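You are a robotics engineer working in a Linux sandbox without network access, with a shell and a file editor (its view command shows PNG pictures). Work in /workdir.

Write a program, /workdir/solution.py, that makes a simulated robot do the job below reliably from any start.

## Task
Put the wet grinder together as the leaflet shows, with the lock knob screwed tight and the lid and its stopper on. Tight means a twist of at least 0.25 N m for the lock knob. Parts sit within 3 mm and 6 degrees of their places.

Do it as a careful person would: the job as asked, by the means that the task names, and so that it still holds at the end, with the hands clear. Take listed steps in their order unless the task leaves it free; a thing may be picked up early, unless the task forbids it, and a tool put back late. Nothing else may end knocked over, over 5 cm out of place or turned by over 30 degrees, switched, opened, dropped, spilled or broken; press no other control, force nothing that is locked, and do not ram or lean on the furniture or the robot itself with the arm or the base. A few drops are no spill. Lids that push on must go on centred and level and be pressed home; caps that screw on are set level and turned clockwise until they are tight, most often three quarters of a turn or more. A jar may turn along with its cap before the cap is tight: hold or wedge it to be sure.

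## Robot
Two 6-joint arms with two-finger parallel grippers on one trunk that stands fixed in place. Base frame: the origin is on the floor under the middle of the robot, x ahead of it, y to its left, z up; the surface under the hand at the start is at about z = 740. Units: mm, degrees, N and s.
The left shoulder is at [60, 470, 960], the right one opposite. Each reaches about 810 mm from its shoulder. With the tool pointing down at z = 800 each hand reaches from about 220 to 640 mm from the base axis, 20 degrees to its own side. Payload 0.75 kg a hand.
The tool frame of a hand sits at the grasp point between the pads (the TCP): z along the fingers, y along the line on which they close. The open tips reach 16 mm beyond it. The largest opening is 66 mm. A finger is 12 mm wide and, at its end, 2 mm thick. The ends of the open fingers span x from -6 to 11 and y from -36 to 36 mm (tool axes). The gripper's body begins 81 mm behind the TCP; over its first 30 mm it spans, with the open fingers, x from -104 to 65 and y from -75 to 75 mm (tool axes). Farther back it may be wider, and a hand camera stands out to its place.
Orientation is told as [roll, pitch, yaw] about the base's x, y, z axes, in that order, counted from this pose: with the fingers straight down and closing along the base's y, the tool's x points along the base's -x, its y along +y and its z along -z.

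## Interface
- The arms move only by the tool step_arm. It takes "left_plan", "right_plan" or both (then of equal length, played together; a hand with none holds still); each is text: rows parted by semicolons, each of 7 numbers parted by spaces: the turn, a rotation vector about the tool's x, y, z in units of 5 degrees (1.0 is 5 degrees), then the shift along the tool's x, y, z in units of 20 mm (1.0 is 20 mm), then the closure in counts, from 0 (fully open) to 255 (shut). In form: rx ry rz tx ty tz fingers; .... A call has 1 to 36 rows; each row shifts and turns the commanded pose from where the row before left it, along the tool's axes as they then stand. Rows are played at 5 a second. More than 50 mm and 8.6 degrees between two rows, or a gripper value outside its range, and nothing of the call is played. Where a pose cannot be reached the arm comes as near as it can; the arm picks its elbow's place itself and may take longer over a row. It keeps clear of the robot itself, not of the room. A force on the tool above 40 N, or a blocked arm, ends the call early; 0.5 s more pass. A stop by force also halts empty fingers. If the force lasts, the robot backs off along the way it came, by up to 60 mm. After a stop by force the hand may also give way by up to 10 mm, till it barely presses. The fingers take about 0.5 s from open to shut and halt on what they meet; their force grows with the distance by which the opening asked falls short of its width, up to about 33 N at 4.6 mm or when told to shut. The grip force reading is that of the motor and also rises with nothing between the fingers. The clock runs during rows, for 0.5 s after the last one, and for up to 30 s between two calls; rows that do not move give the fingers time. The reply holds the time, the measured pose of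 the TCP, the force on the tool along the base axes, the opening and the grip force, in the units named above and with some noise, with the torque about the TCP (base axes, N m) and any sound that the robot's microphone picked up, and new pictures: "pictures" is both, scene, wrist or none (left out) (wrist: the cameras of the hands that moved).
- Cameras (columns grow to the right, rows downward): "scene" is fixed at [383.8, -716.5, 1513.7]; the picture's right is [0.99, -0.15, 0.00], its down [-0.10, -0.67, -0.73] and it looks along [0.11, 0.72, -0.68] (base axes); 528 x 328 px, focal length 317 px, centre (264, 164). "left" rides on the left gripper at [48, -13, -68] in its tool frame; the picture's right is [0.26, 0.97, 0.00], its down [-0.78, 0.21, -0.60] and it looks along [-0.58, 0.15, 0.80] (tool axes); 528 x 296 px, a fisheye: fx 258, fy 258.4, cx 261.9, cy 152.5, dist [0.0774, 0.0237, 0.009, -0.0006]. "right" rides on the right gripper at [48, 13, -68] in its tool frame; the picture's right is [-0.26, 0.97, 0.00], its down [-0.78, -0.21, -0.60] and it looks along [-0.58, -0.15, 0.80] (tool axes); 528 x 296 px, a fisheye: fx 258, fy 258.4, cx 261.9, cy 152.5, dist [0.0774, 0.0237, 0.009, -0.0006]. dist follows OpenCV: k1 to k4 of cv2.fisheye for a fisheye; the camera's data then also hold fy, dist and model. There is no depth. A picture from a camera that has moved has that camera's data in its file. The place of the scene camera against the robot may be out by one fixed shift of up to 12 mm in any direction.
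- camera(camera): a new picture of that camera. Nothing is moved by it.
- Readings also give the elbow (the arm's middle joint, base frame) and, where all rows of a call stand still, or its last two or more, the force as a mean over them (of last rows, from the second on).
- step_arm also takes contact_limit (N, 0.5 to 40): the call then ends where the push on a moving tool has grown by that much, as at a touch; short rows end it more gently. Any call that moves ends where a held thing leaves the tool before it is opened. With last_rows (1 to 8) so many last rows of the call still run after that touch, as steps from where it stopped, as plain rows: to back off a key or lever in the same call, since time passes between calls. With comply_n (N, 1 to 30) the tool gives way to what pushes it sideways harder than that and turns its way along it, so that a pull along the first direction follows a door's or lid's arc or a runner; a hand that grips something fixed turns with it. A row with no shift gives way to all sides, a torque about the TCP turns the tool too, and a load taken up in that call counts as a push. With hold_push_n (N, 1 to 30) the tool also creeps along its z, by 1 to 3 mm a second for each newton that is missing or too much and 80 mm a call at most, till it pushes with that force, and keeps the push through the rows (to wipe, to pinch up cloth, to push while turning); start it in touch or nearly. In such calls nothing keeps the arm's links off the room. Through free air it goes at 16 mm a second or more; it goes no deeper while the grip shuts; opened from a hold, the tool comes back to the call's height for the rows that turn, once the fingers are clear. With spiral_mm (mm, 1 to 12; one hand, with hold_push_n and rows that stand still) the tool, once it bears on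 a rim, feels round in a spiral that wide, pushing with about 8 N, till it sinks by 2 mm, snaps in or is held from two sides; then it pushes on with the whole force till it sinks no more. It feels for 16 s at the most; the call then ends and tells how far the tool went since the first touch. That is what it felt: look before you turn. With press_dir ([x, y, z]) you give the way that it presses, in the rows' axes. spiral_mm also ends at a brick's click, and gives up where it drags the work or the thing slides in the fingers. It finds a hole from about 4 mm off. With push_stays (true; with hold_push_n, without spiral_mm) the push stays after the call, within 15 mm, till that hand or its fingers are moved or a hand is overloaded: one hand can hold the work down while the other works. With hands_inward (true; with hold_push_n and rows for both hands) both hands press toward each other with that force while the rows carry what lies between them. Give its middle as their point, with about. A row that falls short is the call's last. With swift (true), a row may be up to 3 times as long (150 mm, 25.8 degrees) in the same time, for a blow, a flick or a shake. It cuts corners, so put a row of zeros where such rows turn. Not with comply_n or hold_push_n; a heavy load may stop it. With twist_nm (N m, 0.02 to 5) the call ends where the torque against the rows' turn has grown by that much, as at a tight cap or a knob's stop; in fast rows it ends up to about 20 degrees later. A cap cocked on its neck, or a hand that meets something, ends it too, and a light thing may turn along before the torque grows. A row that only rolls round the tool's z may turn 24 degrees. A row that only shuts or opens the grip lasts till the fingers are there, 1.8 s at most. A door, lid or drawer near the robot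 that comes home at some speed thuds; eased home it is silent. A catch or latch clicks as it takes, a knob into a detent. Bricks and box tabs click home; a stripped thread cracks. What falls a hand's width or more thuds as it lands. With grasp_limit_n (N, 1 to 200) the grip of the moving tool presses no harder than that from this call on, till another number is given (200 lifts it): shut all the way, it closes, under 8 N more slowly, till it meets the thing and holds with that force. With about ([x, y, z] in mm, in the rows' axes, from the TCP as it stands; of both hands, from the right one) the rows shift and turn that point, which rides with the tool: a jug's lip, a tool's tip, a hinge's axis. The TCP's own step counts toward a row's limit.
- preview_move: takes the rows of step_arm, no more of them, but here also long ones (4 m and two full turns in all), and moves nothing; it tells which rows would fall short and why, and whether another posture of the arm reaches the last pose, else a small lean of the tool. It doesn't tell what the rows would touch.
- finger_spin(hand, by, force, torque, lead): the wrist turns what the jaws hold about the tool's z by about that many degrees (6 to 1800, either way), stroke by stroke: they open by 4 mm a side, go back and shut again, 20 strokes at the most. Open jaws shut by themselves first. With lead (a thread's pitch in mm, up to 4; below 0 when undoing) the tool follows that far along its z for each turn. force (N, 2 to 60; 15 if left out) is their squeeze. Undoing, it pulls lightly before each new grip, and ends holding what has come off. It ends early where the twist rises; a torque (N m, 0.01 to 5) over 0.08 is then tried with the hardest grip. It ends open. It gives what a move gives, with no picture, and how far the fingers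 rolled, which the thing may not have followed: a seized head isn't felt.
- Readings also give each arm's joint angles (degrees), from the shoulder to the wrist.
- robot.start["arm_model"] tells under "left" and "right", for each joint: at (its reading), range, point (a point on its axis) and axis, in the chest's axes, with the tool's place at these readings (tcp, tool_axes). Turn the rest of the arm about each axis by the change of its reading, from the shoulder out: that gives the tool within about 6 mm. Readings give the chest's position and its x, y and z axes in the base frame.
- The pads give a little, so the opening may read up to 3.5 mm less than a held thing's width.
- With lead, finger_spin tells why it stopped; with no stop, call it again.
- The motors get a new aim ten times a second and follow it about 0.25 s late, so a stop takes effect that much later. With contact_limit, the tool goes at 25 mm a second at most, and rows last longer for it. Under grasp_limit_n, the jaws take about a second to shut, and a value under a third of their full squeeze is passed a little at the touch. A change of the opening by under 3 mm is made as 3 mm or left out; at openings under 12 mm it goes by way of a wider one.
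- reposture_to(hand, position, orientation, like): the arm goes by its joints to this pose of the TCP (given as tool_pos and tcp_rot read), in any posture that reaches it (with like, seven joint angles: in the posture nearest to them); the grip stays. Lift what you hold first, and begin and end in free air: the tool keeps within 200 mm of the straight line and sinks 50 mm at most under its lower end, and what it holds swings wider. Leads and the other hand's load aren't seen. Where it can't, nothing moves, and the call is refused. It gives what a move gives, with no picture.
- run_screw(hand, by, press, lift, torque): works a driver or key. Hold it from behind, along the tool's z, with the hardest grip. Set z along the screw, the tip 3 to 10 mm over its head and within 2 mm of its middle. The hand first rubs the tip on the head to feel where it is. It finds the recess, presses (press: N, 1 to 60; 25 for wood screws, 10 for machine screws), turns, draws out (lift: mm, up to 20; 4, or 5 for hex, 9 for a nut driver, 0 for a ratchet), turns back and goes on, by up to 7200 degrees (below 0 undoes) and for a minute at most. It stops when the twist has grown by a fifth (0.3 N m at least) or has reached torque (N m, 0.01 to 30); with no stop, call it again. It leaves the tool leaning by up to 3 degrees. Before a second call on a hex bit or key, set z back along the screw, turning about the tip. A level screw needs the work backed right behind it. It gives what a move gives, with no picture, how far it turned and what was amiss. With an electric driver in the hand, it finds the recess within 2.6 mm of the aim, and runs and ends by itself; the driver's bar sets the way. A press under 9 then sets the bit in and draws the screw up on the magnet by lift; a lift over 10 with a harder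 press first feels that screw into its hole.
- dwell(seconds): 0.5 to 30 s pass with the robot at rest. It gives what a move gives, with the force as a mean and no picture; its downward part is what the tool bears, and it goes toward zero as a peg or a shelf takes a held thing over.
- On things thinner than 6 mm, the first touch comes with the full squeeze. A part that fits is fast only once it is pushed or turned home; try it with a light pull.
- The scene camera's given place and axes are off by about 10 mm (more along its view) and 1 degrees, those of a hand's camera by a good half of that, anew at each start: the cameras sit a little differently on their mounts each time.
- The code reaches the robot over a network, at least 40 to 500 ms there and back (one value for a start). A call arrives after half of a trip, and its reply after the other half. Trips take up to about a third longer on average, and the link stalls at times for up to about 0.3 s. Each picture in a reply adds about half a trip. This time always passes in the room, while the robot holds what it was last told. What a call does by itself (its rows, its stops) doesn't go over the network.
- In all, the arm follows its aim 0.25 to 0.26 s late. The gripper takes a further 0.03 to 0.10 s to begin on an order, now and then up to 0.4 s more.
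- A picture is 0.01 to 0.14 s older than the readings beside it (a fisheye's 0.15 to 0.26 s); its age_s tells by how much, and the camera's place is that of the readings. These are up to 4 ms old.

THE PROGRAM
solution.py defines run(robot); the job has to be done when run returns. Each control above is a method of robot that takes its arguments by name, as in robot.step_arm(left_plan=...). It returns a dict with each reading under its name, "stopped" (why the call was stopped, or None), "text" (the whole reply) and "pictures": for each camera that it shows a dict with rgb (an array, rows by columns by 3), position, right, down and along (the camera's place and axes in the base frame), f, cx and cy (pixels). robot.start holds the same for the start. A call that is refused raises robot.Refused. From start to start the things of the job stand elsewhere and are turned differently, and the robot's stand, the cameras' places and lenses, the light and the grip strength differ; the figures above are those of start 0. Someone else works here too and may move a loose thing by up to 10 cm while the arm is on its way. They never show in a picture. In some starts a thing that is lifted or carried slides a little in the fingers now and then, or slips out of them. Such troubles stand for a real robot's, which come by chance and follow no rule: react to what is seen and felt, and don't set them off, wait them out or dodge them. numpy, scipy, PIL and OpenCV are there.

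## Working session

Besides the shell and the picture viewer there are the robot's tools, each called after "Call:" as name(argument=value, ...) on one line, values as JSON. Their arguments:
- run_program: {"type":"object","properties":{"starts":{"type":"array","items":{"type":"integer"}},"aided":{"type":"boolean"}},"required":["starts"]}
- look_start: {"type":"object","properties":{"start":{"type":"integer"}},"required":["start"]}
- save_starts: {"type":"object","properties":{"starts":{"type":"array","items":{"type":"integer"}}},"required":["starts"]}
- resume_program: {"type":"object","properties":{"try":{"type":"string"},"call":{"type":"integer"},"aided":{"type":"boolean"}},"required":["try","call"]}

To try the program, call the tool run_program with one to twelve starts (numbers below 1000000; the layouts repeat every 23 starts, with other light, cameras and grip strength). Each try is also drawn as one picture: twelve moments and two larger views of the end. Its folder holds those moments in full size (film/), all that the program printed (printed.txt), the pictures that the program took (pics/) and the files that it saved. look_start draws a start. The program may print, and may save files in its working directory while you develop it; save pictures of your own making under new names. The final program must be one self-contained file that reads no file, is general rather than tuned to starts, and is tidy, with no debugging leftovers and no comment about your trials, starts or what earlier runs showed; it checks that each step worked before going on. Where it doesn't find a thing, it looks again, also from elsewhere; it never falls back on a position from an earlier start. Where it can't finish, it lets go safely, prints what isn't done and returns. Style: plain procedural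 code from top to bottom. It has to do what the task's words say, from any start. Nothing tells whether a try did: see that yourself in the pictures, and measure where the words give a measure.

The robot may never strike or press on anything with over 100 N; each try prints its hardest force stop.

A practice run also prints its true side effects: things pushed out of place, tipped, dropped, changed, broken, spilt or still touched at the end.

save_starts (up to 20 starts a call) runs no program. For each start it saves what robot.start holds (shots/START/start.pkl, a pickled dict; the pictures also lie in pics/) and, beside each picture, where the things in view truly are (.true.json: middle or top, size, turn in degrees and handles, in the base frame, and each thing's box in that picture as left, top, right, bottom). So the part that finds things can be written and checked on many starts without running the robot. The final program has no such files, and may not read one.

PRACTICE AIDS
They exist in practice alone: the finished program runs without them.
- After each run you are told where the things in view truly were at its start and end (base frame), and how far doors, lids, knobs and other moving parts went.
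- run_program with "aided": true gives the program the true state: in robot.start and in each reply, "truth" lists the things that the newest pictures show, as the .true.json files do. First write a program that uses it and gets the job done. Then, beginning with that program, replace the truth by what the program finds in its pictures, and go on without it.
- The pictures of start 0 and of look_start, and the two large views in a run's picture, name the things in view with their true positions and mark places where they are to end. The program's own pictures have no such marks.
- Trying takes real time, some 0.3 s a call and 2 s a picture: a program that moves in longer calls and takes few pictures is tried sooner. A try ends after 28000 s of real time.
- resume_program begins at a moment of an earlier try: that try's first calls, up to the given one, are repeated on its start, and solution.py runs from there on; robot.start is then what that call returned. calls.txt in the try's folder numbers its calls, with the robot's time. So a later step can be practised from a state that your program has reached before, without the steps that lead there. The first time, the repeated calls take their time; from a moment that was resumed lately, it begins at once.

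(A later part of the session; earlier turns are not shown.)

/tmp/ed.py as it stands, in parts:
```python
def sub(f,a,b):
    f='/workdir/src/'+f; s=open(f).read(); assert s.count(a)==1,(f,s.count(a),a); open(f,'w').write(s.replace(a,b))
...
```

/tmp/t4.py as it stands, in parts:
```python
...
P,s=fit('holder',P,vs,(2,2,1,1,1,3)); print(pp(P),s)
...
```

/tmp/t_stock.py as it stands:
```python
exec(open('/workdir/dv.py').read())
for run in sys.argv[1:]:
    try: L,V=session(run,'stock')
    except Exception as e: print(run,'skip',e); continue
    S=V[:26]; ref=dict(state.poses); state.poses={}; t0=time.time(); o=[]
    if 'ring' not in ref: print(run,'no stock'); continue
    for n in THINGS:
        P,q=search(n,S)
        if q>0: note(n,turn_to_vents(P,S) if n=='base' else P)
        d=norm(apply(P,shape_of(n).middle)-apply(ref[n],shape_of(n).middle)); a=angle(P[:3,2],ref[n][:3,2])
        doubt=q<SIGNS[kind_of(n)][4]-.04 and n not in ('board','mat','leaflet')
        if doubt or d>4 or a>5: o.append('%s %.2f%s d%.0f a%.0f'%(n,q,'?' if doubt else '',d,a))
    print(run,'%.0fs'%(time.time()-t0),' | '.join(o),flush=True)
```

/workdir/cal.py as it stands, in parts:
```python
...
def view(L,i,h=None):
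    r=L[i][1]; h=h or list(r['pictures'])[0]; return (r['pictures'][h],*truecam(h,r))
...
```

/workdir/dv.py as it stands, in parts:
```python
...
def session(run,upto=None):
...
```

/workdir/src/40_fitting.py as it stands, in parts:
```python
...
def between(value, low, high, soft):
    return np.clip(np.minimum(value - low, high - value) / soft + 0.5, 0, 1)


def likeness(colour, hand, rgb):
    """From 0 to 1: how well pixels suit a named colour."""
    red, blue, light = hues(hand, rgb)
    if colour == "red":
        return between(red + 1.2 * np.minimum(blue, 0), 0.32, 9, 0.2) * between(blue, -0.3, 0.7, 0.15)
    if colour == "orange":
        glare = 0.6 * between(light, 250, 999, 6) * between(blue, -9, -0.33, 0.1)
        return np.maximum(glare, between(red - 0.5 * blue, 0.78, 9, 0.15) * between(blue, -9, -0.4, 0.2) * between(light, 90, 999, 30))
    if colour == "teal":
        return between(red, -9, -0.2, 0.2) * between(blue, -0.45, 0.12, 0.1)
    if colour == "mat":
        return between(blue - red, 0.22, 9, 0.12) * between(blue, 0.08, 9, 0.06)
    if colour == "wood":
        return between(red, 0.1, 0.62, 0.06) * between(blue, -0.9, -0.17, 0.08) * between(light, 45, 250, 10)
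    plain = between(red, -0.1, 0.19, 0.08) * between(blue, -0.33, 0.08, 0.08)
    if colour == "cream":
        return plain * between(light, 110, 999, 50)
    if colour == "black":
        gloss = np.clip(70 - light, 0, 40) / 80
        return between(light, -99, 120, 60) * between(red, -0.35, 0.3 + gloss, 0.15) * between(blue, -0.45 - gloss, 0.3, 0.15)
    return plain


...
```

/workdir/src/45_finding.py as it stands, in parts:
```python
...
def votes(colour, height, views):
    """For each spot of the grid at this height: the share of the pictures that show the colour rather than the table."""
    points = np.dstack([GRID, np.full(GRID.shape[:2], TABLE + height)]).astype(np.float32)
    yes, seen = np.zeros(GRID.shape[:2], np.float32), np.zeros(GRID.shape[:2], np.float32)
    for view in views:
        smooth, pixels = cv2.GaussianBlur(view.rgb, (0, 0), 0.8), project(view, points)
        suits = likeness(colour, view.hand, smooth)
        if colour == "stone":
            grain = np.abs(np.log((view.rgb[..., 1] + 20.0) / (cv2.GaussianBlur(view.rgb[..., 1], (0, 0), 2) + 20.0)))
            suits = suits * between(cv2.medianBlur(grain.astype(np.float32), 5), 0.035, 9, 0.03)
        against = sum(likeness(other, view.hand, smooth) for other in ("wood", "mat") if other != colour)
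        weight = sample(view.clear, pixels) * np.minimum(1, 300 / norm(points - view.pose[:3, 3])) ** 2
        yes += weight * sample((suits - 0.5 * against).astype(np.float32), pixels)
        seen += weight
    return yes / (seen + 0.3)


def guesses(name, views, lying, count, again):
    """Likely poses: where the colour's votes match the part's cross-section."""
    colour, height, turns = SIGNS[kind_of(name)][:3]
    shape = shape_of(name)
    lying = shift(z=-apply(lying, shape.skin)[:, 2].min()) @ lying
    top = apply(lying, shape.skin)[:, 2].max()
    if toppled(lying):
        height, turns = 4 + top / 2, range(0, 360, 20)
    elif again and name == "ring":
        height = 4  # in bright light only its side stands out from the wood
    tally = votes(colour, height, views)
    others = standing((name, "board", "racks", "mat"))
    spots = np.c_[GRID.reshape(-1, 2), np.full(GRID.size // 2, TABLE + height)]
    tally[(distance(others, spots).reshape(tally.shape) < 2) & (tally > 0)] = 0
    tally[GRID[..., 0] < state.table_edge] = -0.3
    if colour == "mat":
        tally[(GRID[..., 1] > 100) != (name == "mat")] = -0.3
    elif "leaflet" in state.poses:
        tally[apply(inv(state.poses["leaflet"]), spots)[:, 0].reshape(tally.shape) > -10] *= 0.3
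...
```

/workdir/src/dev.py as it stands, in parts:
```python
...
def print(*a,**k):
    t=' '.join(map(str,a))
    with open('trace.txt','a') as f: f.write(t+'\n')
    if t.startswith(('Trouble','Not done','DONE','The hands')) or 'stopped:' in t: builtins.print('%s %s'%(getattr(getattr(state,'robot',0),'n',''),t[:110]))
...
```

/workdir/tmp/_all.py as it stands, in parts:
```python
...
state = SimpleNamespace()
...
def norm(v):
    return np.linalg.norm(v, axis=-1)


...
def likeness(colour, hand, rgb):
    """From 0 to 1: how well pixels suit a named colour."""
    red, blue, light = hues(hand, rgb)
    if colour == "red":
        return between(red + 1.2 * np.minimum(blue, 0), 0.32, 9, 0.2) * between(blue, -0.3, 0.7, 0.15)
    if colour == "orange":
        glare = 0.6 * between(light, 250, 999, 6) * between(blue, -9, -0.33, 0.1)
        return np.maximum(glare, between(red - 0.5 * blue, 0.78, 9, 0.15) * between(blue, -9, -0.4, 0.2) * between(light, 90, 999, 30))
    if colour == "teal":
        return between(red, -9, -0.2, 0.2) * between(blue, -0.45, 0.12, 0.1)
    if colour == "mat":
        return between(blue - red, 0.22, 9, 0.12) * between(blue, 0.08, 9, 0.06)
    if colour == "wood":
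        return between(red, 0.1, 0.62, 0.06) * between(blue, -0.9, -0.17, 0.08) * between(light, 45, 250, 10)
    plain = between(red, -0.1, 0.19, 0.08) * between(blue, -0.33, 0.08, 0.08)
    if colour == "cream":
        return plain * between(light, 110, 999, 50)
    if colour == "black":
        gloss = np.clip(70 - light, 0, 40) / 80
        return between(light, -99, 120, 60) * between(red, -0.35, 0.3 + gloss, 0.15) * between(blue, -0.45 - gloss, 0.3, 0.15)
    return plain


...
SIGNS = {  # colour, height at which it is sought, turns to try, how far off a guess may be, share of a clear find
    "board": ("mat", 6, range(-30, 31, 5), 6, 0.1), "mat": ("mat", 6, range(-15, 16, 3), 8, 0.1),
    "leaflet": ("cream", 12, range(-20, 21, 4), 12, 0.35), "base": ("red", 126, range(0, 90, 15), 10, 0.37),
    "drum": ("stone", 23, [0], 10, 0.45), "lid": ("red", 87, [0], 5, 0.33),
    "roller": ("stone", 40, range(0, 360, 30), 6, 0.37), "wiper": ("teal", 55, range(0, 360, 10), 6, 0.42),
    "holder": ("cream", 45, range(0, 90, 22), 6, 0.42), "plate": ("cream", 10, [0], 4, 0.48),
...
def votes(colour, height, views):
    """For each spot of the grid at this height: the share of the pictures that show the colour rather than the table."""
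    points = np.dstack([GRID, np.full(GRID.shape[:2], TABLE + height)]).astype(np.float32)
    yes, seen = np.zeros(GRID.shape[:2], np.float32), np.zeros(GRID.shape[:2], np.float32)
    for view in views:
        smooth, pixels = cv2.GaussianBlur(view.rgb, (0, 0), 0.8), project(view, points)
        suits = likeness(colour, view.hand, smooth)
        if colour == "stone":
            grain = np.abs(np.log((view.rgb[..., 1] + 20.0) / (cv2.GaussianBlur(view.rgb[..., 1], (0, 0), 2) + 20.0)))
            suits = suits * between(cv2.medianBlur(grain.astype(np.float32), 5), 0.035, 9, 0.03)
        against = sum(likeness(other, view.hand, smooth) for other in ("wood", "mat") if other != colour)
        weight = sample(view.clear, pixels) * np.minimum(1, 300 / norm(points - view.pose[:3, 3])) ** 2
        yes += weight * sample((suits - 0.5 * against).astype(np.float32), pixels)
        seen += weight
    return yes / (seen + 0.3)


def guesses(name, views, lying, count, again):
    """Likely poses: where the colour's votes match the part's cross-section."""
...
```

View /workdir/tmp/a.png

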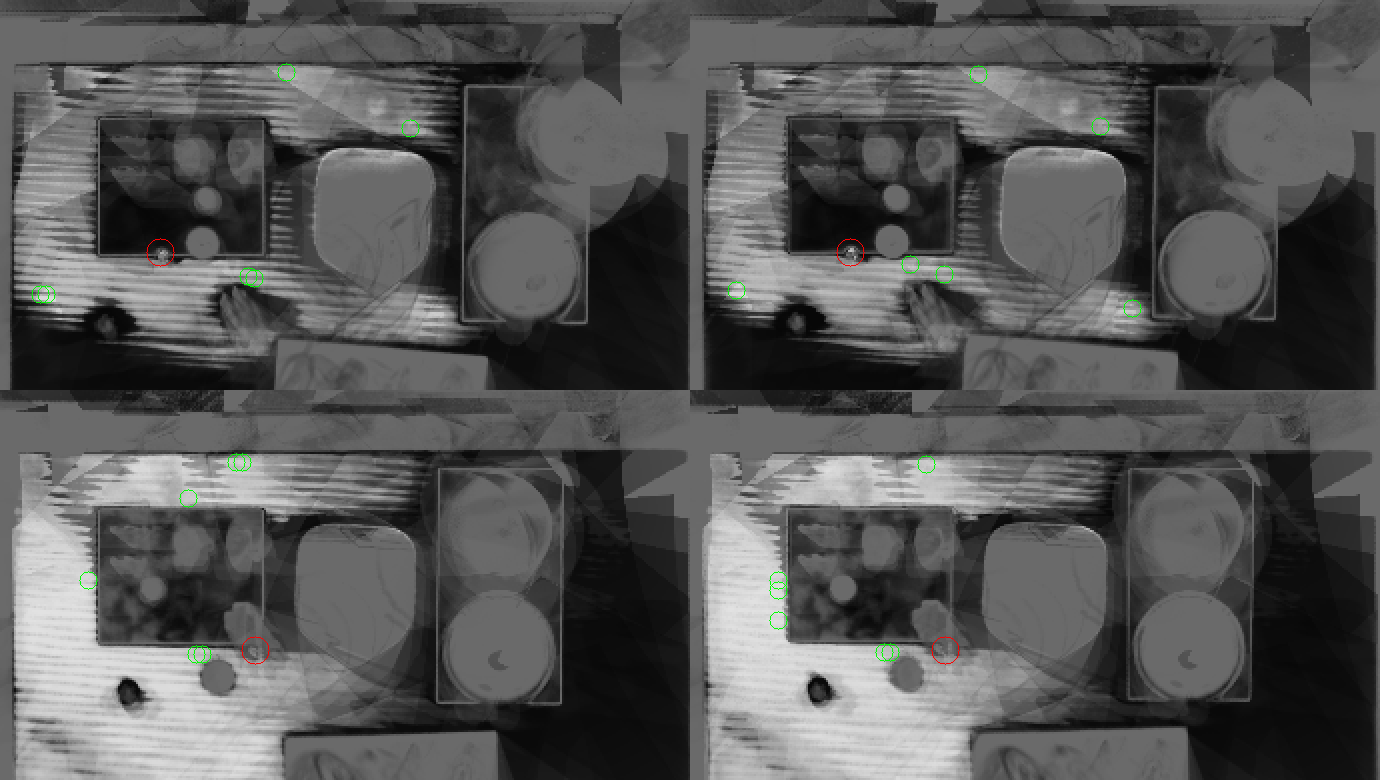

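```bash
cd /workdir && cat > /tmp/a.py <<'E'
exec(open('/workdir/dv.py').read())
import inspect
exec(inspect.getsource(likeness).replace('glare = 0.6','glare = 0.0'))
src=inspect.getsource(votes)
def mk(a):
    g=dict(globals()); exec(src.replace('0.5 * against','%g * against'%a),g); return g['votes']
V0={a:mk(a) for a in (0.5,0.1)}
exec(inspect.getsource(guesses).replace('> 0.08','> 0.02'))
for run in sys.argv[1:]:
    L,V=session(run,'stock'); S=V[:26]
    P=state.poses.pop('ring'); 
    for a in V0:
        votes=V0[a]; o=[]
        for h in (4,7,11):
            SIGNS['ring']=('orange',h,[0],4,.45)
            G=guesses('ring',S,np.eye(4),10,False)
            d=[norm((g[0]-P)[:2,3]) for g in G]
            t=votes('orange',h,S); i,j=int((P[0,3]-120)/4),int((P[1,3]+620)/4)
            o.append('%d:%s(%d) %.2f'%(h,'-' if not d or min(d)>10 else '%d/%.0f'%(np.argmin(d),min(d)),len(G),t[i-2:i+3,j-2:j+3].mean()))
        print(run,a,'  '.join(o),flush=True)
E
echo 042_start205 043_start307 043_start206 039_start101 042_start96 042_start95 | xargs -n3 -P2 env OMP_NUM_THREADS=1 python3 /tmp/a.py | sort -s -k1,1
```

```text
039_start101 0.5 4:0/4(10) 0.08  7:0/4(10) 0.11  11:0/1(10) 0.11
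039_start101 0.1 4:1/5(10) 0.20  7:0/4(10) 0.25  11:0/1(10) 0.30
042_start205 0.5 4:0/2(10) -0.01  7:2/5(10) -0.12  11:-(10) -0.21
042_start205 0.1 4:0/2(10) 0.20  7:0/5(10) 0.11  11:0/10(10) 0.01
042_start95 0.5 4:4/7(10) 0.23  7:0/6(10) 0.32  11:0/2(10) 0.45
042_start95 0.1 4:2/6(10) 0.33  7:0/6(10) 0.42  11:0/2(10) 0.56
042_start96 0.5 4:2/3(10) 0.11  7:2/4(10) 0.23  11:0/5(10) 0.37
042_start96 0.1 4:3/3(10) 0.25  7:3/4(10) 0.35  11:0/5(10) 0.46
043_start206 0.5 4:-(10) 0.00  7:-(10) -0.00  11:-(10) -0.03
043_start206 0.1 4:0/3(10) 0.08  7:0/4(10) 0.08  11:-(10) 0.05
043_start307 0.5 4:0/4(10) -0.04  7:0/3(10) -0.04  11:0/3(10) -0.05
043_start307 0.1 4:1/5(10) 0.13  7:0/4(10) 0.14  11:0/3(10) 0.16
```

```bash
cd /workdir && cat > /tmp/e.py <<'E'
exec(open('/tmp/ed.py').read())
sub('40_fitting.py','''    if colour == "orange":
        glare = 0.6 * between(light, 250, 999, 6) * between(blue, -9, -0.33, 0.1)
        return np.maximum(glare, between(red - 0.5 * blue, 0.78, 9, 0.15) * between(blue, -9, -0.4, 0.2) * between(light, 90, 999, 30))
''','''    if colour in ("orange", "deep orange"):
        glare = 0.6 * between(light, 250, 999, 6) * between(blue, -9, -0.33, 0.1)
        deep = between(red - 0.5 * blue, 0.78, 9, 0.15) * between(blue, -9, -0.4, 0.2) * between(light, 90, 999, 30)
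        return np.maximum(glare, deep) if colour == "orange" else deep
''')
sub('45_finding.py','''        height = 4  # in bright light only its side stands out from the wood
''','''        colour, height = "deep orange", 7  # in bright light only its side stands out from the wood
''')
sub('45_finding.py','''        against = sum(likeness(other, view.hand, smooth) for other in ("wood", "mat") if other != colour)
''','''        against = sum(likeness(other, view.hand, smooth) for other in ("wood", "mat") if other != colour)
        against *= 0.1 if colour == "deep orange" else 0.5
''')
sub('45_finding.py','(suits - 0.5 * against)','(suits - against)')
E
python3 /tmp/e.py; echo 043_start206 042_start205 043_start307 039_start101 | xargs -n2 -P2 env OMP_NUM_THREADS=1 python3 /tmp/t_stock.py; python3 mk.py
```

```text
043_start307 37s ring 0.22? d0 a1
039_start101 48s ring 0.33? d1 a1
043_start206 109s leaflet 0.44 d5 a1 | knob 0.19? d6 a177 | ring 0.23? d1 a0
042_start205 37s ring 0.23? d1 a0
```

Call:
run_program(starts=[206,311,312,313,314,315,316,317,318,319,320,321])

```text
start 206: the program ran to its end; ended at 2854 s after 1404 calls; force stops 0; side effects: none; picture: runs/044_start206/film.png
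truly, at the start (base frame, mm): grinder base middle [504.0, 87.0, 875.0], turned -93.0 degrees; grinder drum middle [390.0, 379.0, 795.0], turned 89.0 degrees; roller holder middle [575.0, -140.0, 779.0], turned -90.0 degrees; stone roller middle [419.0, -137.0, 782.0], turned -90.0 degrees; batter wiper middle [390.0, -368.0, 785.0], turned -90.0 degrees; stone roller middle [419.0, -242.0, 782.0], turned -90.0 degrees; batter wiper middle [450.0, -368.0, 785.0], turned -90.0 degrees; pressure plate middle [692.0, -186.0, 748.0], turned -68.0 degrees; buffer ring middle [640.0, -109.0, 746.0], turned -29.0 degrees; grinder lid middle [632.0, 376.0, 792.0], turned 89.0 degrees; lid stopper middle [512.0, -316.0, 763.0], turned -162.0 degrees; lock knob middle [714.0, -366.0, 752.0], turned -105.0 degrees; draining board middle [510.0, 378.0, 744.0], turned -91.0 degrees; draining board middle [490.0, -260.0, 751.0], turned -90.0 degrees
truly, at the end (base frame, mm): grinder base middle [424.0, 109.0, 875.0], turned -89.0 degrees; grinder drum middle [426.0, 110.0, 926.0], turned 132.0 degrees; stone roller middle [425.0, 160.0, 927.0], turned 92.0 degrees; batter wiper middle [370.0, 107.0, 931.0], turned -178.0 degrees; batter wiper middle [485.0, 111.0, 931.0], turned 3.0 degrees; pressure plate middle [426.0, 109.0, 977.0], turned 64.0 degrees; buffer ring middle [425.0, 109.0, 991.0], turned 97.0 degrees; grinder lid middle [632.0, 376.0, 792.0], turned 89.0 degrees; lid stopper middle [512.0, -316.0, 763.0], turned -162.0 degrees; lock knob middle [714.0, -366.0, 752.0], turned -105.0 degrees; draining board middle [511.0, 378.0, 744.0], turned -91.0 degrees; draining board middle [490.0, -260.0, 751.0], turned -90.0 degrees; lunch carrier leaflet middle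 [-40.0, 691.0, 1113.0], turned 0.0 degrees
225    [225] stopped: stopped in row 6 (left hand): the held thing left the tool; the commanded pose is now the me
225 Trouble: the drum slipped out of the left hand.
342 Trouble: the holder is not where it was.
966 Trouble: the knob is not where it was.
1072 Trouble: the knob is not where it was.
1178 Trouble: the knob is not where it was.
1288 Trouble: the knob is not where it was.
1394 Trouble: the knob is not where it was.
1394 Not done: knob, lid, stopper.

start 311: the program ran to its end; ended at 1666 s after 1091 calls; force stops 0; side effects: none; picture: runs/044_start311/film.png
truly, at the start (base frame, mm): grinder base middle [486.0, 53.0, 875.0], turned -86.0 degrees; grinder drum middle [381.0, 407.0, 795.0], turned 103.0 degrees; roller holder middle [643.0, -137.0, 776.0], turned -117.0 degrees; stone roller middle [419.0, -137.0, 782.0], turned -90.0 degrees; batter wiper middle [390.0, -368.0, 785.0], turned -90.0 degrees; stone roller middle [419.0, -242.0, 782.0], turned -90.0 degrees; batter wiper middle [450.0, -368.0, 785.0], turned -90.0 degrees; pressure plate middle [628.0, -243.0, 755.0], turned -36.0 degrees; buffer ring middle [552.0, -310.0, 754.0], turned -147.0 degrees; grinder lid middle [678.0, 459.0, 791.0], turned -81.0 degrees; lid stopper middle [533.0, -166.0, 763.0], turned -57.0 degrees; lock knob middle [577.0, -407.0, 760.0], turned 23.0 degrees; draining board middle [490.0, -260.0, 751.0], turned -90.0 degrees; draining board middle [507.0, 378.0, 744.0], turned -88.0 degrees
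truly, at the end (base frame, mm): grinder base middle [418.0, 109.0, 875.0], turned -95.0 degrees; grinder drum middle [420.0, 108.0, 925.0], turned 38.0 degrees; roller holder middle [419.0, 108.0, 938.0], turned -94.0 degrees; stone roller middle [423.0, 160.0, 927.0], turned 89.0 degrees; batter wiper middle [362.0, 112.0, 931.0], turned 177.0 degrees; stone roller middle [416.0, 57.0, 928.0], turned -95.0 degrees; batter wiper middle [478.0, 103.0, 931.0], turned -4.0 degrees; pressure plate middle [419.0, 109.0, 977.0], turned 11.0 degrees; buffer ring middle [419.0, 108.0, 991.0], turned -121.0 degrees; grinder lid middle [420.0, 107.0, 1010.0], turned -115.0 degrees; lid stopper middle [421.0, 107.0, 1059.0], turned 9.0 degrees; lock knob middle [420.0, 108.0, 1009.0], turned -152.0 degrees; draining board middle [507.0, 378.0, 744.0], turned -88.0 degrees; draining board middle [490.0, -260.0, 751.0], turned -90.0 degrees; lunch carrier leaflet middle [-40.0, 691.0, 1113.0], turned 0.0 degrees
918    [918] stopped: stopped in row 15 (left hand): the torque grew by the amount asked; the commanded pose is no
1091 DONE

start 312: the program ran to its end; ended at 1565 s after 1059 calls; force stops 0; side effects: none; picture: runs/044_start312/film.png
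truly, at the start (base frame, mm): grinder base middle [472.0, 78.0, 875.0], turned -84.0 degrees; grinder drum middle [371.0, 356.0, 795.0], turned 82.0 degrees; roller holder middle [632.0, -243.0, 777.0], turned -173.0 degrees; stone roller middle [414.0, -131.0, 782.0], turned -92.0 degrees; batter wiper middle [379.0, -361.0, 785.0], turned -92.0 degrees; stone roller middle [411.0, -236.0, 782.0], turned -92.0 degrees; batter wiper middle [439.0, -363.0, 785.0], turned -92.0 degrees; pressure plate middle [693.0, -135.0, 748.0], turned 101.0 degrees; buffer ring middle [505.0, -93.0, 754.0], turned -41.0 degrees; grinder lid middle [698.0, 485.0, 791.0], turned -24.0 degrees; lid stopper middle [519.0, -286.0, 763.0], turned -46.0 degrees; lock knob middle [500.0, -393.0, 760.0], turned 0.0 degrees; draining board middle [482.0, -257.0, 751.0], turned -92.0 degrees; draining board middle [524.0, 395.0, 744.0], turned -88.0 degrees
truly, at the end (base frame, mm): grinder base middle [421.0, 124.0, 875.0], turned -83.0 degrees; grinder drum middle [423.0, 124.0, 925.0], turned -6.0 degrees; roller holder middle [422.0, 124.0, 938.0], turned -83.0 degrees; stone roller middle [416.0, 175.0, 928.0], turned 99.0 degrees; batter wiper middle [366.0, 117.0, 931.0], turned -173.0 degrees; stone roller middle [428.0, 72.0, 928.0], turned -82.0 degrees; batter wiper middle [479.0, 132.0, 931.0], turned 7.0 degrees; pressure plate middle [422.0, 125.0, 977.0], turned -102.0 degrees; grinder lid middle [424.0, 124.0, 1010.0], turned -66.0 degrees; lid stopper middle [423.0, 124.0, 1059.0], turned -6.0 degrees; lock knob middle [423.0, 124.0, 1009.0], turned -161.0 degrees; draining board middle [524.0, 395.0, 744.0], turned -88.0 degrees; draining board middle [482.0, -257.0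, 751.0], turned -92.0 degrees; lunch carrier leaflet middle [-40.0, 691.0, 1113.0], turned 0.0 degrees
truly, parts that move: second window handle turns from 0 (shut) to 90 (open) degrees: 0 at the start, 0 to 0 on the way, 0 at the end
899    [899] stopped: stopped in row 8 (left hand): the torque grew by the amount asked; the commanded pose is now
1059 DONE

start 313: the program ran to its end; ended at 1830 s after 1284 calls; force stops 0; side effects: none; picture: runs/044_start313/film.png
truly, at the start (base frame, mm): grinder base middle [480.0, 130.0, 875.0], turned -2.0 degrees; grinder drum middle [385.0, 459.0, 795.0], turned -2.0 degrees; roller holder middle [572.0, -167.0, 779.0], turned -96.0 degrees; stone roller middle [417.0, -146.0, 782.0], turned -96.0 degrees; batter wiper middle [363.0, -373.0, 785.0], turned -96.0 degrees; stone roller middle [405.0, -251.0, 782.0], turned -96.0 degrees; batter wiper middle [422.0, -379.0, 785.0], turned -96.0 degrees; pressure plate middle [631.0, -246.0, 753.0], turned -117.0 degrees; buffer ring middle [755.0, -336.0, 746.0], turned -51.0 degrees; grinder lid middle [631.0, 497.0, 792.0], turned 83.0 degrees; lid stopper middle [506.0, -306.0, 763.0], turned -64.0 degrees; lock knob middle [713.0, -393.0, 752.0], turned -172.0 degrees
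truly, at the end (base frame, mm): grinder base middle [458.0, 161.0, 875.0], turned -1.0 degrees; grinder drum middle [458.0, 162.0, 925.0], turned -76.0 degrees; roller holder middle [458.0, 162.0, 938.0], turned 0.0 degrees; stone roller middle [508.0, 161.0, 927.0], turned 0.0 degrees; batter wiper middle [458.0, 220.0, 931.0], turned 89.0 degrees; stone roller middle [406.0, 164.0, 927.0], turned 179.0 degrees; batter wiper middle [457.0, 104.0, 931.0], turned -91.0 degrees; pressure plate middle [457.0, 162.0, 977.0], turned -95.0 degrees; grinder lid middle [459.0, 161.0, 1010.0], turned 41.0 degrees; lid stopper middle [459.0, 162.0, 1059.0], turned -64.0 degrees; lock knob middle [458.0, 163.0, 1009.0], turned -60.0 degrees; draining board middle [507.0, 429.0, 744.0], turned -97.0 degrees; draining board middle [474.0, -277.0, 751.0], turned -96.0 degrees; lunch carrier leaflet middle [-40.0, 691.0, 1113.0], turned 0.0 degrees
truly, parts that move: second window handle turns from 0 (shut) to 90 (open) degrees: 0 at the start, 0 to 0 on the way, 0 at the end
179 Trouble: the drum stays 6 mm too high.
259 Trouble: the drum stays 7 mm too high.
269 Trouble: no free way for the left arm.
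1102    [1102] stopped: stopped in row 10 (left hand): the torque grew by the amount asked; the commanded pose is n
1283 DONE

start 314: the program ran to its end; ended at 1751 s after 1187 calls; force stops 0; side effects: none; picture: runs/044_start314/film.png
truly, at the start (base frame, mm): grinder base middle [514.0, 138.0, 875.0], turned -70.0 degrees; grinder drum middle [368.0, 517.0, 795.0], turned -84.0 degrees; roller holder middle [598.0, -107.0, 779.0], turned 19.0 degrees; stone roller middle [419.0, -87.0, 782.0], turned -90.0 degrees; batter wiper middle [390.0, -318.0, 785.0], turned -90.0 degrees; stone roller middle [419.0, -192.0, 782.0], turned -90.0 degrees; batter wiper middle [450.0, -318.0, 785.0], turned -90.0 degrees; pressure plate middle [704.0, -139.0, 748.0], turned -87.0 degrees; buffer ring middle [722.0, -242.0, 746.0], turned 80.0 degrees; grinder lid middle [646.0, 468.0, 792.0], turned 91.0 degrees; lid stopper middle [502.0, -219.0, 763.0], turned -85.0 degrees; lock knob middle [641.0, -303.0, 755.0], turned -20.0 degrees; draining board middle [524.0, 466.0, 744.0], turned -89.0 degrees
truly, at the end (base frame, mm): grinder base middle [454.0, 174.0, 875.0], turned -72.0 degrees; grinder drum middle [456.0, 174.0, 925.0], turned -124.0 degrees; roller holder middle [456.0, 174.0, 938.0], turned 108.0 degrees; stone roller middle [440.0, 223.0, 928.0], turned 109.0 degrees; batter wiper middle [402.0, 155.0, 931.0], turned -162.0 degrees; stone roller middle [473.0, 124.0, 927.0], turned -72.0 degrees; batter wiper middle [511.0, 190.0, 931.0], turned 18.0 degrees; pressure plate middle [456.0, 175.0, 977.0], turned 60.0 degrees; grinder lid middle [455.0, 175.0, 1010.0], turned 79.0 degrees; lid stopper middle [455.0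, 176.0, 1059.0], turned -18.0 degrees; lock knob middle [456.0, 174.0, 1009.0], turned 69.0 degrees; draining board middle [524.0, 466.0, 744.0], turned -89.0 degrees; draining board middle [490.0, -210.0, 751.0], turned -90.0 degrees
817 Trouble: the right hand was held up short of its goal.
825 Trouble: no way to fetch the knob.
1021    [1021] stopped: stopped in row 15 (left hand): the torque grew by the amount asked; the commanded pose is n
1187 DONE

start 315: the program ran to its end; ended at 2058 s after 1150 calls; force stops 0; side effects: none; picture: runs/044_start315/film.png
truly, at the start (base frame, mm): grinder base middle [497.0, 77.0, 875.0], turned -4.0 degrees; grinder drum middle [371.0, 434.0, 795.0], turned 3.0 degrees; roller holder middle [592.0, -134.0, 779.0], turned -56.0 degrees; stone roller middle [419.0, -137.0, 782.0], turned -90.0 degrees; batter wiper middle [390.0, -368.0, 785.0], turned -90.0 degrees; stone roller middle [419.0, -242.0, 782.0], turned -90.0 degrees; batter wiper middle [450.0, -368.0, 785.0], turned -90.0 degrees; pressure plate middle [648.0, -232.0, 753.0], turned -11.0 degrees; buffer ring middle [731.0, -365.0, 746.0], turned 110.0 degrees; grinder lid middle [632.0, 353.0, 792.0], turned 90.0 degrees; lid stopper middle [535.0, -257.0, 763.0], turned -169.0 degrees; lock knob middle [573.0, -367.0, 760.0], turned -91.0 degrees; draining board middle [490.0, -260.0, 751.0], turned -90.0 degrees; draining board middle [510.0, 354.0, 744.0], turned -90.0 degrees
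truly, at the end (base frame, mm): grinder base middle [398.0, 96.0, 875.0], turned -4.0 degrees; grinder drum middle [398.0, 97.0, 925.0], turned 9.0 degrees; roller holder middle [399.0, 97.0, 938.0], turned -4.0 degrees; stone roller middle [348.0, 102.0, 927.0], turned 173.0 degrees; batter wiper middle [396.0, 39.0, 931.0], turned -94.0 degrees; stone roller middle [451.0, 94.0, 928.0], turned -5.0 degrees; batter wiper middle [403.0, 154.0, 931.0], turned 86.0 degrees; pressure plate middle [398.0, 98.0, 977.0], turned 102.0 degrees; grinder lid middle [399.0, 97.0, 1010.0], turned 87.0 degrees; lid stopper middle [400.0, 98.0, 1059.0], turned -132.0 degrees; lock knob middle [398.0, 98.0, 1009.0], turned -126.0 degrees; draining board middle [510.0, 354.0, 744.0], turned -90.0 degrees; draining board middle [490.0, -260.0, 751.0], turned -90.0 degrees; lunch carrier leaflet middle [-40.0, 691.0, 1113.0], turned 0.0 degrees
961    [961] stopped: stopped in row 6 (left hand): the torque grew by the amount asked; the commanded pose is now
1149 DONE

start 316: the program ran to its end; ended at 1593 s after 1051 calls; force stops 0; side effects: none; picture: runs/044_start316/film.png
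truly, at the start (base frame, mm): grinder base middle [534.0, 142.0, 875.0], turned -101.0 degrees; grinder drum middle [392.0, 438.0, 795.0], turned 93.0 degrees; roller holder middle [611.0, -111.0, 779.0], turned 2.0 degrees; stone roller middle [419.0, -87.0, 782.0], turned -90.0 degrees; batter wiper middle [390.0, -318.0, 785.0], turned -90.0 degrees; stone roller middle [419.0, -192.0, 782.0], turned -90.0 degrees; batter wiper middle [450.0, -318.0, 785.0], turned -90.0 degrees; pressure plate middle [599.0, -193.0, 756.0], turned -175.0 degrees; buffer ring middle [713.0, -233.0, 746.0], turned 38.0 degrees; grinder lid middle [634.0, 452.0, 792.0], turned 93.0 degrees; lid stopper middle [501.0, -183.0, 763.0], turned 121.0 degrees; lock knob middle [516.0, -357.0, 760.0], turned 152.0 degrees; draining board middle [490.0, -210.0, 751.0], turned -90.0 degrees
truly, at the end (base frame, mm): grinder base middle [461.0, 166.0, 875.0], turned -102.0 degrees; grinder drum middle [464.0, 165.0, 925.0], turned 30.0 degrees; roller holder middle [462.0, 165.0, 938.0], turned -103.0 degrees; stone roller middle [473.0, 216.0, 927.0], turned 80.0 degrees; batter wiper middle [407.0, 178.0, 931.0], turned 167.0 degrees; stone roller middle [451.0, 114.0, 928.0], turned -101.0 degrees; batter wiper middle [518.0, 152.0, 931.0], turned -12.0 degrees; pressure plate middle [462.0, 165.0, 977.0], turned 144.0 degrees; buffer ring middle [463.0, 166.0, 991.0], turned 17.0 degrees; grinder lid middle [464.0, 165.0, 1010.0], turned 52.0 degrees; lid stopper middle [463.0, 165.0, 1059.0], turned 157.0 degrees; lock knob middle [463.0, 165.0, 1009.0], turned -40.0 degrees; draining board middle [512.0, 445.0, 744.0], turned -87.0 degrees; draining board middle [490.0, -210.0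, 751.0], turned -90.0 degrees
890    [890] stopped: stopped in row 8 (left hand): the torque grew by the amount asked; the commanded pose is now
1051 DONE

start 317: the program ran to its end; ended at 1611 s after 1096 calls; force stops 0; side effects: none; picture: runs/044_start317/film.png
truly, at the start (base frame, mm): grinder base middle [496.0, 92.0, 875.0], turned -93.0 degrees; grinder drum middle [386.0, 393.0, 795.0], turned 171.0 degrees; roller holder middle [575.0, -140.0, 779.0], turned -90.0 degrees; stone roller middle [419.0, -137.0, 782.0], turned -90.0 degrees; batter wiper middle [390.0, -368.0, 785.0], turned -90.0 degrees; stone roller middle [419.0, -242.0, 782.0], turned -90.0 degrees; batter wiper middle [450.0, -368.0, 785.0], turned -90.0 degrees; pressure plate middle [694.0, -161.0, 748.0], turned -176.0 degrees; buffer ring middle [591.0, -274.0, 754.0], turned 106.0 degrees; grinder lid middle [646.0, 450.0, 792.0], turned 175.0 degrees; lid stopper middle [530.0, -346.0, 763.0], turned -84.0 degrees; lock knob middle [606.0, -373.0, 760.0], turned -76.0 degrees; draining board middle [490.0, -260.0, 751.0], turned -90.0 degrees; draining board middle [515.0, 381.0, 744.0], turned -87.0 degrees
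truly, at the end (base frame, mm): grinder base middle [419.0, 112.0, 875.0], turned -97.0 degrees; grinder drum middle [421.0, 112.0, 925.0], turned 72.0 degrees; roller holder middle [421.0, 111.0, 938.0], turned -96.0 degrees; stone roller middle [426.0, 164.0, 927.0], turned 84.0 degrees; batter wiper middle [364.0, 117.0, 931.0], turned 174.0 degrees; stone roller middle [417.0, 59.0, 927.0], turned -96.0 degrees; batter wiper middle [478.0, 106.0, 931.0], turned -6.0 degrees; pressure plate middle [421.0, 113.0, 977.0], turned -13.0 degrees; grinder lid middle [420.0, 113.0, 1010.0], turned 119.0 degrees; lid stopper middle [420.0, 113.0, 1059.0], turned -61.0 degrees; lock knob middle [421.0, 112.0, 1009.0], turned -95.0 degrees; draining board middle [515.0, 381.0, 744.0], turned -87.0 degrees; draining board middle [490.0, -260.0, 751.0], turned -90.0 degrees; lunch carrier leaflet middle [-40.0, 691.0, 1113.0], turned 0.0 degrees
927    [927] stopped: stopped in row 7 (left hand): the torque grew by the amount asked; the commanded pose is now
1096 DONE

start 318: the program ran to its end; ended at 1810 s after 1087 calls; force stops 0; side effects: none; picture: runs/044_start318/film.png
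truly, at the start (base frame, mm): grinder base middle [494.0, 112.0, 875.0], turned -89.0 degrees; grinder drum middle [375.0, 420.0, 795.0], turned 114.0 degrees; roller holder middle [680.0, -144.0, 771.0], turned 70.0 degrees; stone roller middle [419.0, -137.0, 782.0], turned -90.0 degrees; batter wiper middle [390.0, -368.0, 785.0], turned -90.0 degrees; stone roller middle [419.0, -242.0, 782.0], turned -90.0 degrees; batter wiper middle [450.0, -368.0, 785.0], turned -90.0 degrees; pressure plate middle [575.0, -240.0, 756.0], turned 90.0 degrees; buffer ring middle [713.0, -270.0, 746.0], turned 163.0 degrees; grinder lid middle [644.0, 421.0, 792.0], turned 89.0 degrees; lid stopper middle [496.0, -164.0, 763.0], turned 65.0 degrees; lock knob middle [540.0, -390.0, 760.0], turned 40.0 degrees; draining board middle [490.0, -260.0, 751.0], turned -90.0 degrees
truly, at the end (base frame, mm): grinder base middle [437.0, 157.0, 875.0], turned -88.0 degrees; grinder drum middle [440.0, 157.0, 925.0], turned 96.0 degrees; roller holder middle [439.0, 156.0, 938.0], turned 92.0 degrees; stone roller middle [438.0, 207.0, 927.0], turned 92.0 degrees; batter wiper middle [382.0, 154.0, 931.0], turned -178.0 degrees; stone roller middle [442.0, 104.0, 927.0], turned -85.0 degrees; batter wiper middle [498.0, 157.0, 931.0], turned 2.0 degrees; pressure plate middle [439.0, 157.0, 977.0], turned 62.0 degrees; buffer ring middle [439.0, 157.0, 991.0], turned -145.0 degrees; grinder lid middle [441.0, 156.0, 1010.0], turned 41.0 degrees; lid stopper middle [441.0, 156.0, 1059.0], turned 78.0 degrees; lock knob middle [439.0, 157.0, 1009.0], turned 155.0 degrees; draining board middle [522.0, 423.0, 744.0], turned -91.0 degrees; draining board middle [490.0, -260.0,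 751.0], turned -90.0 degrees; lunch carrier leaflet middle [-40.0, 691.0, 1113.0], turned 0.0 degrees
775 Trouble: the knob is not where it was.
914    [914] stopped: stopped in row 25 (left hand): the torque grew by the amount asked; the commanded pose is no
1087 DONE

start 319: the program ran to its end; ended at 829 s after 430 calls; force stops 0; side effects: none; picture: runs/044_start319/film.png
truly, at the start (base frame, mm): grinder base middle [521.0, 85.0, 875.0], turned -79.0 degrees; grinder drum middle [373.0, 425.0, 795.0], turned -166.0 degrees; roller holder middle [686.0, -145.0, 771.0], turned -123.0 degrees; stone roller middle [419.0, -137.0, 782.0], turned -90.0 degrees; batter wiper middle [390.0, -368.0, 785.0], turned -90.0 degrees; stone roller middle [419.0, -242.0, 782.0], turned -90.0 degrees; batter wiper middle [450.0, -368.0, 785.0], turned -90.0 degrees; pressure plate middle [575.0, -240.0, 756.0], turned 90.0 degrees; buffer ring middle [703.0, -275.0, 746.0], turned -48.0 degrees; grinder lid middle [642.0, 434.0, 792.0], turned 95.0 degrees; lid stopper middle [504.0, -339.0, 763.0], turned -160.0 degrees; lock knob middle [698.0, -382.0, 752.0], turned -1.0 degrees; draining board middle [490.0, -260.0, 751.0], turned -90.0 degrees
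truly, at the end (base frame, mm): grinder base middle [440.0, 141.0, 875.0], turned -83.0 degrees; grinder drum middle [442.0, 142.0, 926.0], turned 140.0 degrees; roller holder middle [686.0, -145.0, 771.0], turned -123.0 degrees; stone roller middle [419.0, -137.0, 782.0], turned -90.0 degrees; batter wiper middle [390.0, -368.0, 785.0], turned -90.0 degrees; stone roller middle [419.0, -242.0, 782.0], turned -90.0 degrees; batter wiper middle [450.0, -368.0, 785.0], turned -90.0 degrees; pressure plate middle [575.0, -240.0, 756.0], turned 90.0 degrees; buffer ring middle [703.0, -275.0, 746.0], turned -48.0 degrees; grinder lid middle [642.0, 434.0, 792.0], turned 95.0 degrees; lid stopper middle [504.0, -339.0, 763.0], turned -160.0 degrees; lock knob middle [698.0, -382.0, 752.0], turned -1.0 degrees; draining board middle [520.0, 424.0, 744.0], turned -85.0 degrees; draining board middle [490.0, -260.0, 751.0], turned -90.0 degrees; lunch carrier leaflet middle [-40.0, 691.0, 1113.0], turned 0.0 degrees
227 Trouble: the drum stays 11 mm too high.
231    [231] stopped: stopped in row 5 (left hand): the held thing left the tool; the commanded pose is now the me
231 Trouble: the drum slipped out of the left hand.
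303 Trouble: the drum was not found.
424 Trouble: the drum was not found.
424 Not done: drum, holder, roller 1, roller 2, wiper 1, wiper 2, plate, ring, knob, lid, stopper.

start 320: the program ran to its end; ended at 1649 s after 1100 calls; force stops 0; side effects: none; picture: runs/044_start320/film.png
truly, at the start (base frame, mm): grinder base middle [407.0, 53.0, 875.0], turned -91.0 degrees; grinder drum middle [365.0, 372.0, 795.0], turned -86.0 degrees; roller holder middle [600.0, -156.0, 771.0], turned -143.0 degrees; stone roller middle [319.0, -137.0, 782.0], turned -90.0 degrees; batter wiper middle [290.0, -368.0, 785.0], turned -90.0 degrees; stone roller middle [319.0, -242.0, 782.0], turned -90.0 degrees; batter wiper middle [350.0, -368.0, 785.0], turned -90.0 degrees; pressure plate middle [475.0, -190.0, 756.0], turned 180.0 degrees; buffer ring middle [569.0, -330.0, 746.0], turned -102.0 degrees; grinder lid middle [599.0, 352.0, 792.0], turned 3.0 degrees; lid stopper middle [405.0, -287.0, 763.0], turned 159.0 degrees; lock knob middle [433.0, -402.0, 760.0], turned 158.0 degrees; draining board middle [390.0, -260.0, 751.0], turned -90.0 degrees; draining board middle [430.0, 334.0, 744.0], turned -88.0 degrees
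truly, at the end (base frame, mm): grinder base middle [381.0, 72.0, 875.0], turned -94.0 degrees; grinder drum middle [383.0, 71.0, 925.0], turned -90.0 degrees; roller holder middle [383.0, 71.0, 938.0], turned -94.0 degrees; stone roller middle [388.0, 123.0, 928.0], turned 83.0 degrees; batter wiper middle [441.0, 66.0, 931.0], turned -5.0 degrees; stone roller middle [378.0, 18.0, 927.0], turned -96.0 degrees; batter wiper middle [325.0, 75.0, 931.0], turned 176.0 degrees; pressure plate middle [382.0, 71.0, 977.0], turned 119.0 degrees; buffer ring middle [383.0, 71.0, 991.0], turned -128.0 degrees; grinder lid middle [384.0, 71.0, 1010.0], turned -31.0 degrees; lid stopper middle [384.0, 69.0, 1059.0], turned -174.0 degrees; lock knob middle [383.0, 71.0, 1009.0], turned 126.0 degrees; draining board middle [430.0, 334.0, 744.0], turned -88.0 degrees; draining board middle [390.0, -260.0, 751.0], turned -90.0 degrees
934    [934] stopped: stopped in row 5 (left hand): the torque grew by the amount asked; the commanded pose is now
1100 DONE

start 321: the program ran to its end; ended at 1975 s after 1280 calls; force stops 0; side effects: none; picture: runs/044_start321/film.png
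truly, at the start (base frame, mm): grinder base middle [504.0, 87.0, 875.0], turned -93.0 degrees; grinder drum middle [390.0, 379.0, 795.0], turned 89.0 degrees; roller holder middle [575.0, -140.0, 779.0], turned -90.0 degrees; stone roller middle [419.0, -137.0, 782.0], turned -90.0 degrees; batter wiper middle [390.0, -368.0, 785.0], turned -90.0 degrees; stone roller middle [419.0, -242.0, 782.0], turned -90.0 degrees; batter wiper middle [450.0, -368.0, 785.0], turned -90.0 degrees; pressure plate middle [692.0, -186.0, 748.0], turned -68.0 degrees; buffer ring middle [640.0, -109.0, 746.0], turned -29.0 degrees; grinder lid middle [632.0, 376.0, 792.0], turned 89.0 degrees; lid stopper middle [512.0, -316.0, 763.0], turned -162.0 degrees; lock knob middle [714.0, -365.0, 752.0], turned -105.0 degrees
truly, at the end (base frame, mm): grinder base middle [423.0, 108.0, 875.0], turned -86.0 degrees; grinder drum middle [425.0, 109.0, 925.0], turned 99.0 degrees; roller holder middle [424.0, 107.0, 938.0], turned -86.0 degrees; stone roller middle [421.0, 159.0, 928.0], turned 92.0 degrees; batter wiper middle [367.0, 104.0, 931.0], turned -175.0 degrees; stone roller middle [428.0, 55.0, 928.0], turned -86.0 degrees; batter wiper middle [482.0, 112.0, 931.0], turned 5.0 degrees; pressure plate middle [424.0, 108.0, 977.0], turned 87.0 degrees; buffer ring middle [424.0, 108.0, 991.0], turned 27.0 degrees; grinder lid middle [424.0, 108.0, 1010.0], turned 63.0 degrees; lid stopper middle [424.0, 108.0, 1059.0], turned -46.0 degrees; lock knob middle [425.0, 108.0, 1009.0], turned 71.0 degrees; draining board middle [510.0, 378.0, 744.0], turned -91.0 degrees; draining board middle [490.0, -260.0, 751.0], turned -90.0 degrees; lunch carrier leaflet middle [-40.0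, 691.0, 1113.0], turned 0.0 degrees
230 Trouble: the drum stays 7 mm too high.
363    [363] stopped: stopped in row 5 (left hand): the held thing left the tool; the commanded pose is now the me
363 Trouble: the holder slipped out of the left hand.
385 Trouble: the holder is not where it was.
1103    [1103] stopped: stopped in row 14 (left hand): the torque grew by the amount asked; the commanded pose is n
1280 DONE
```

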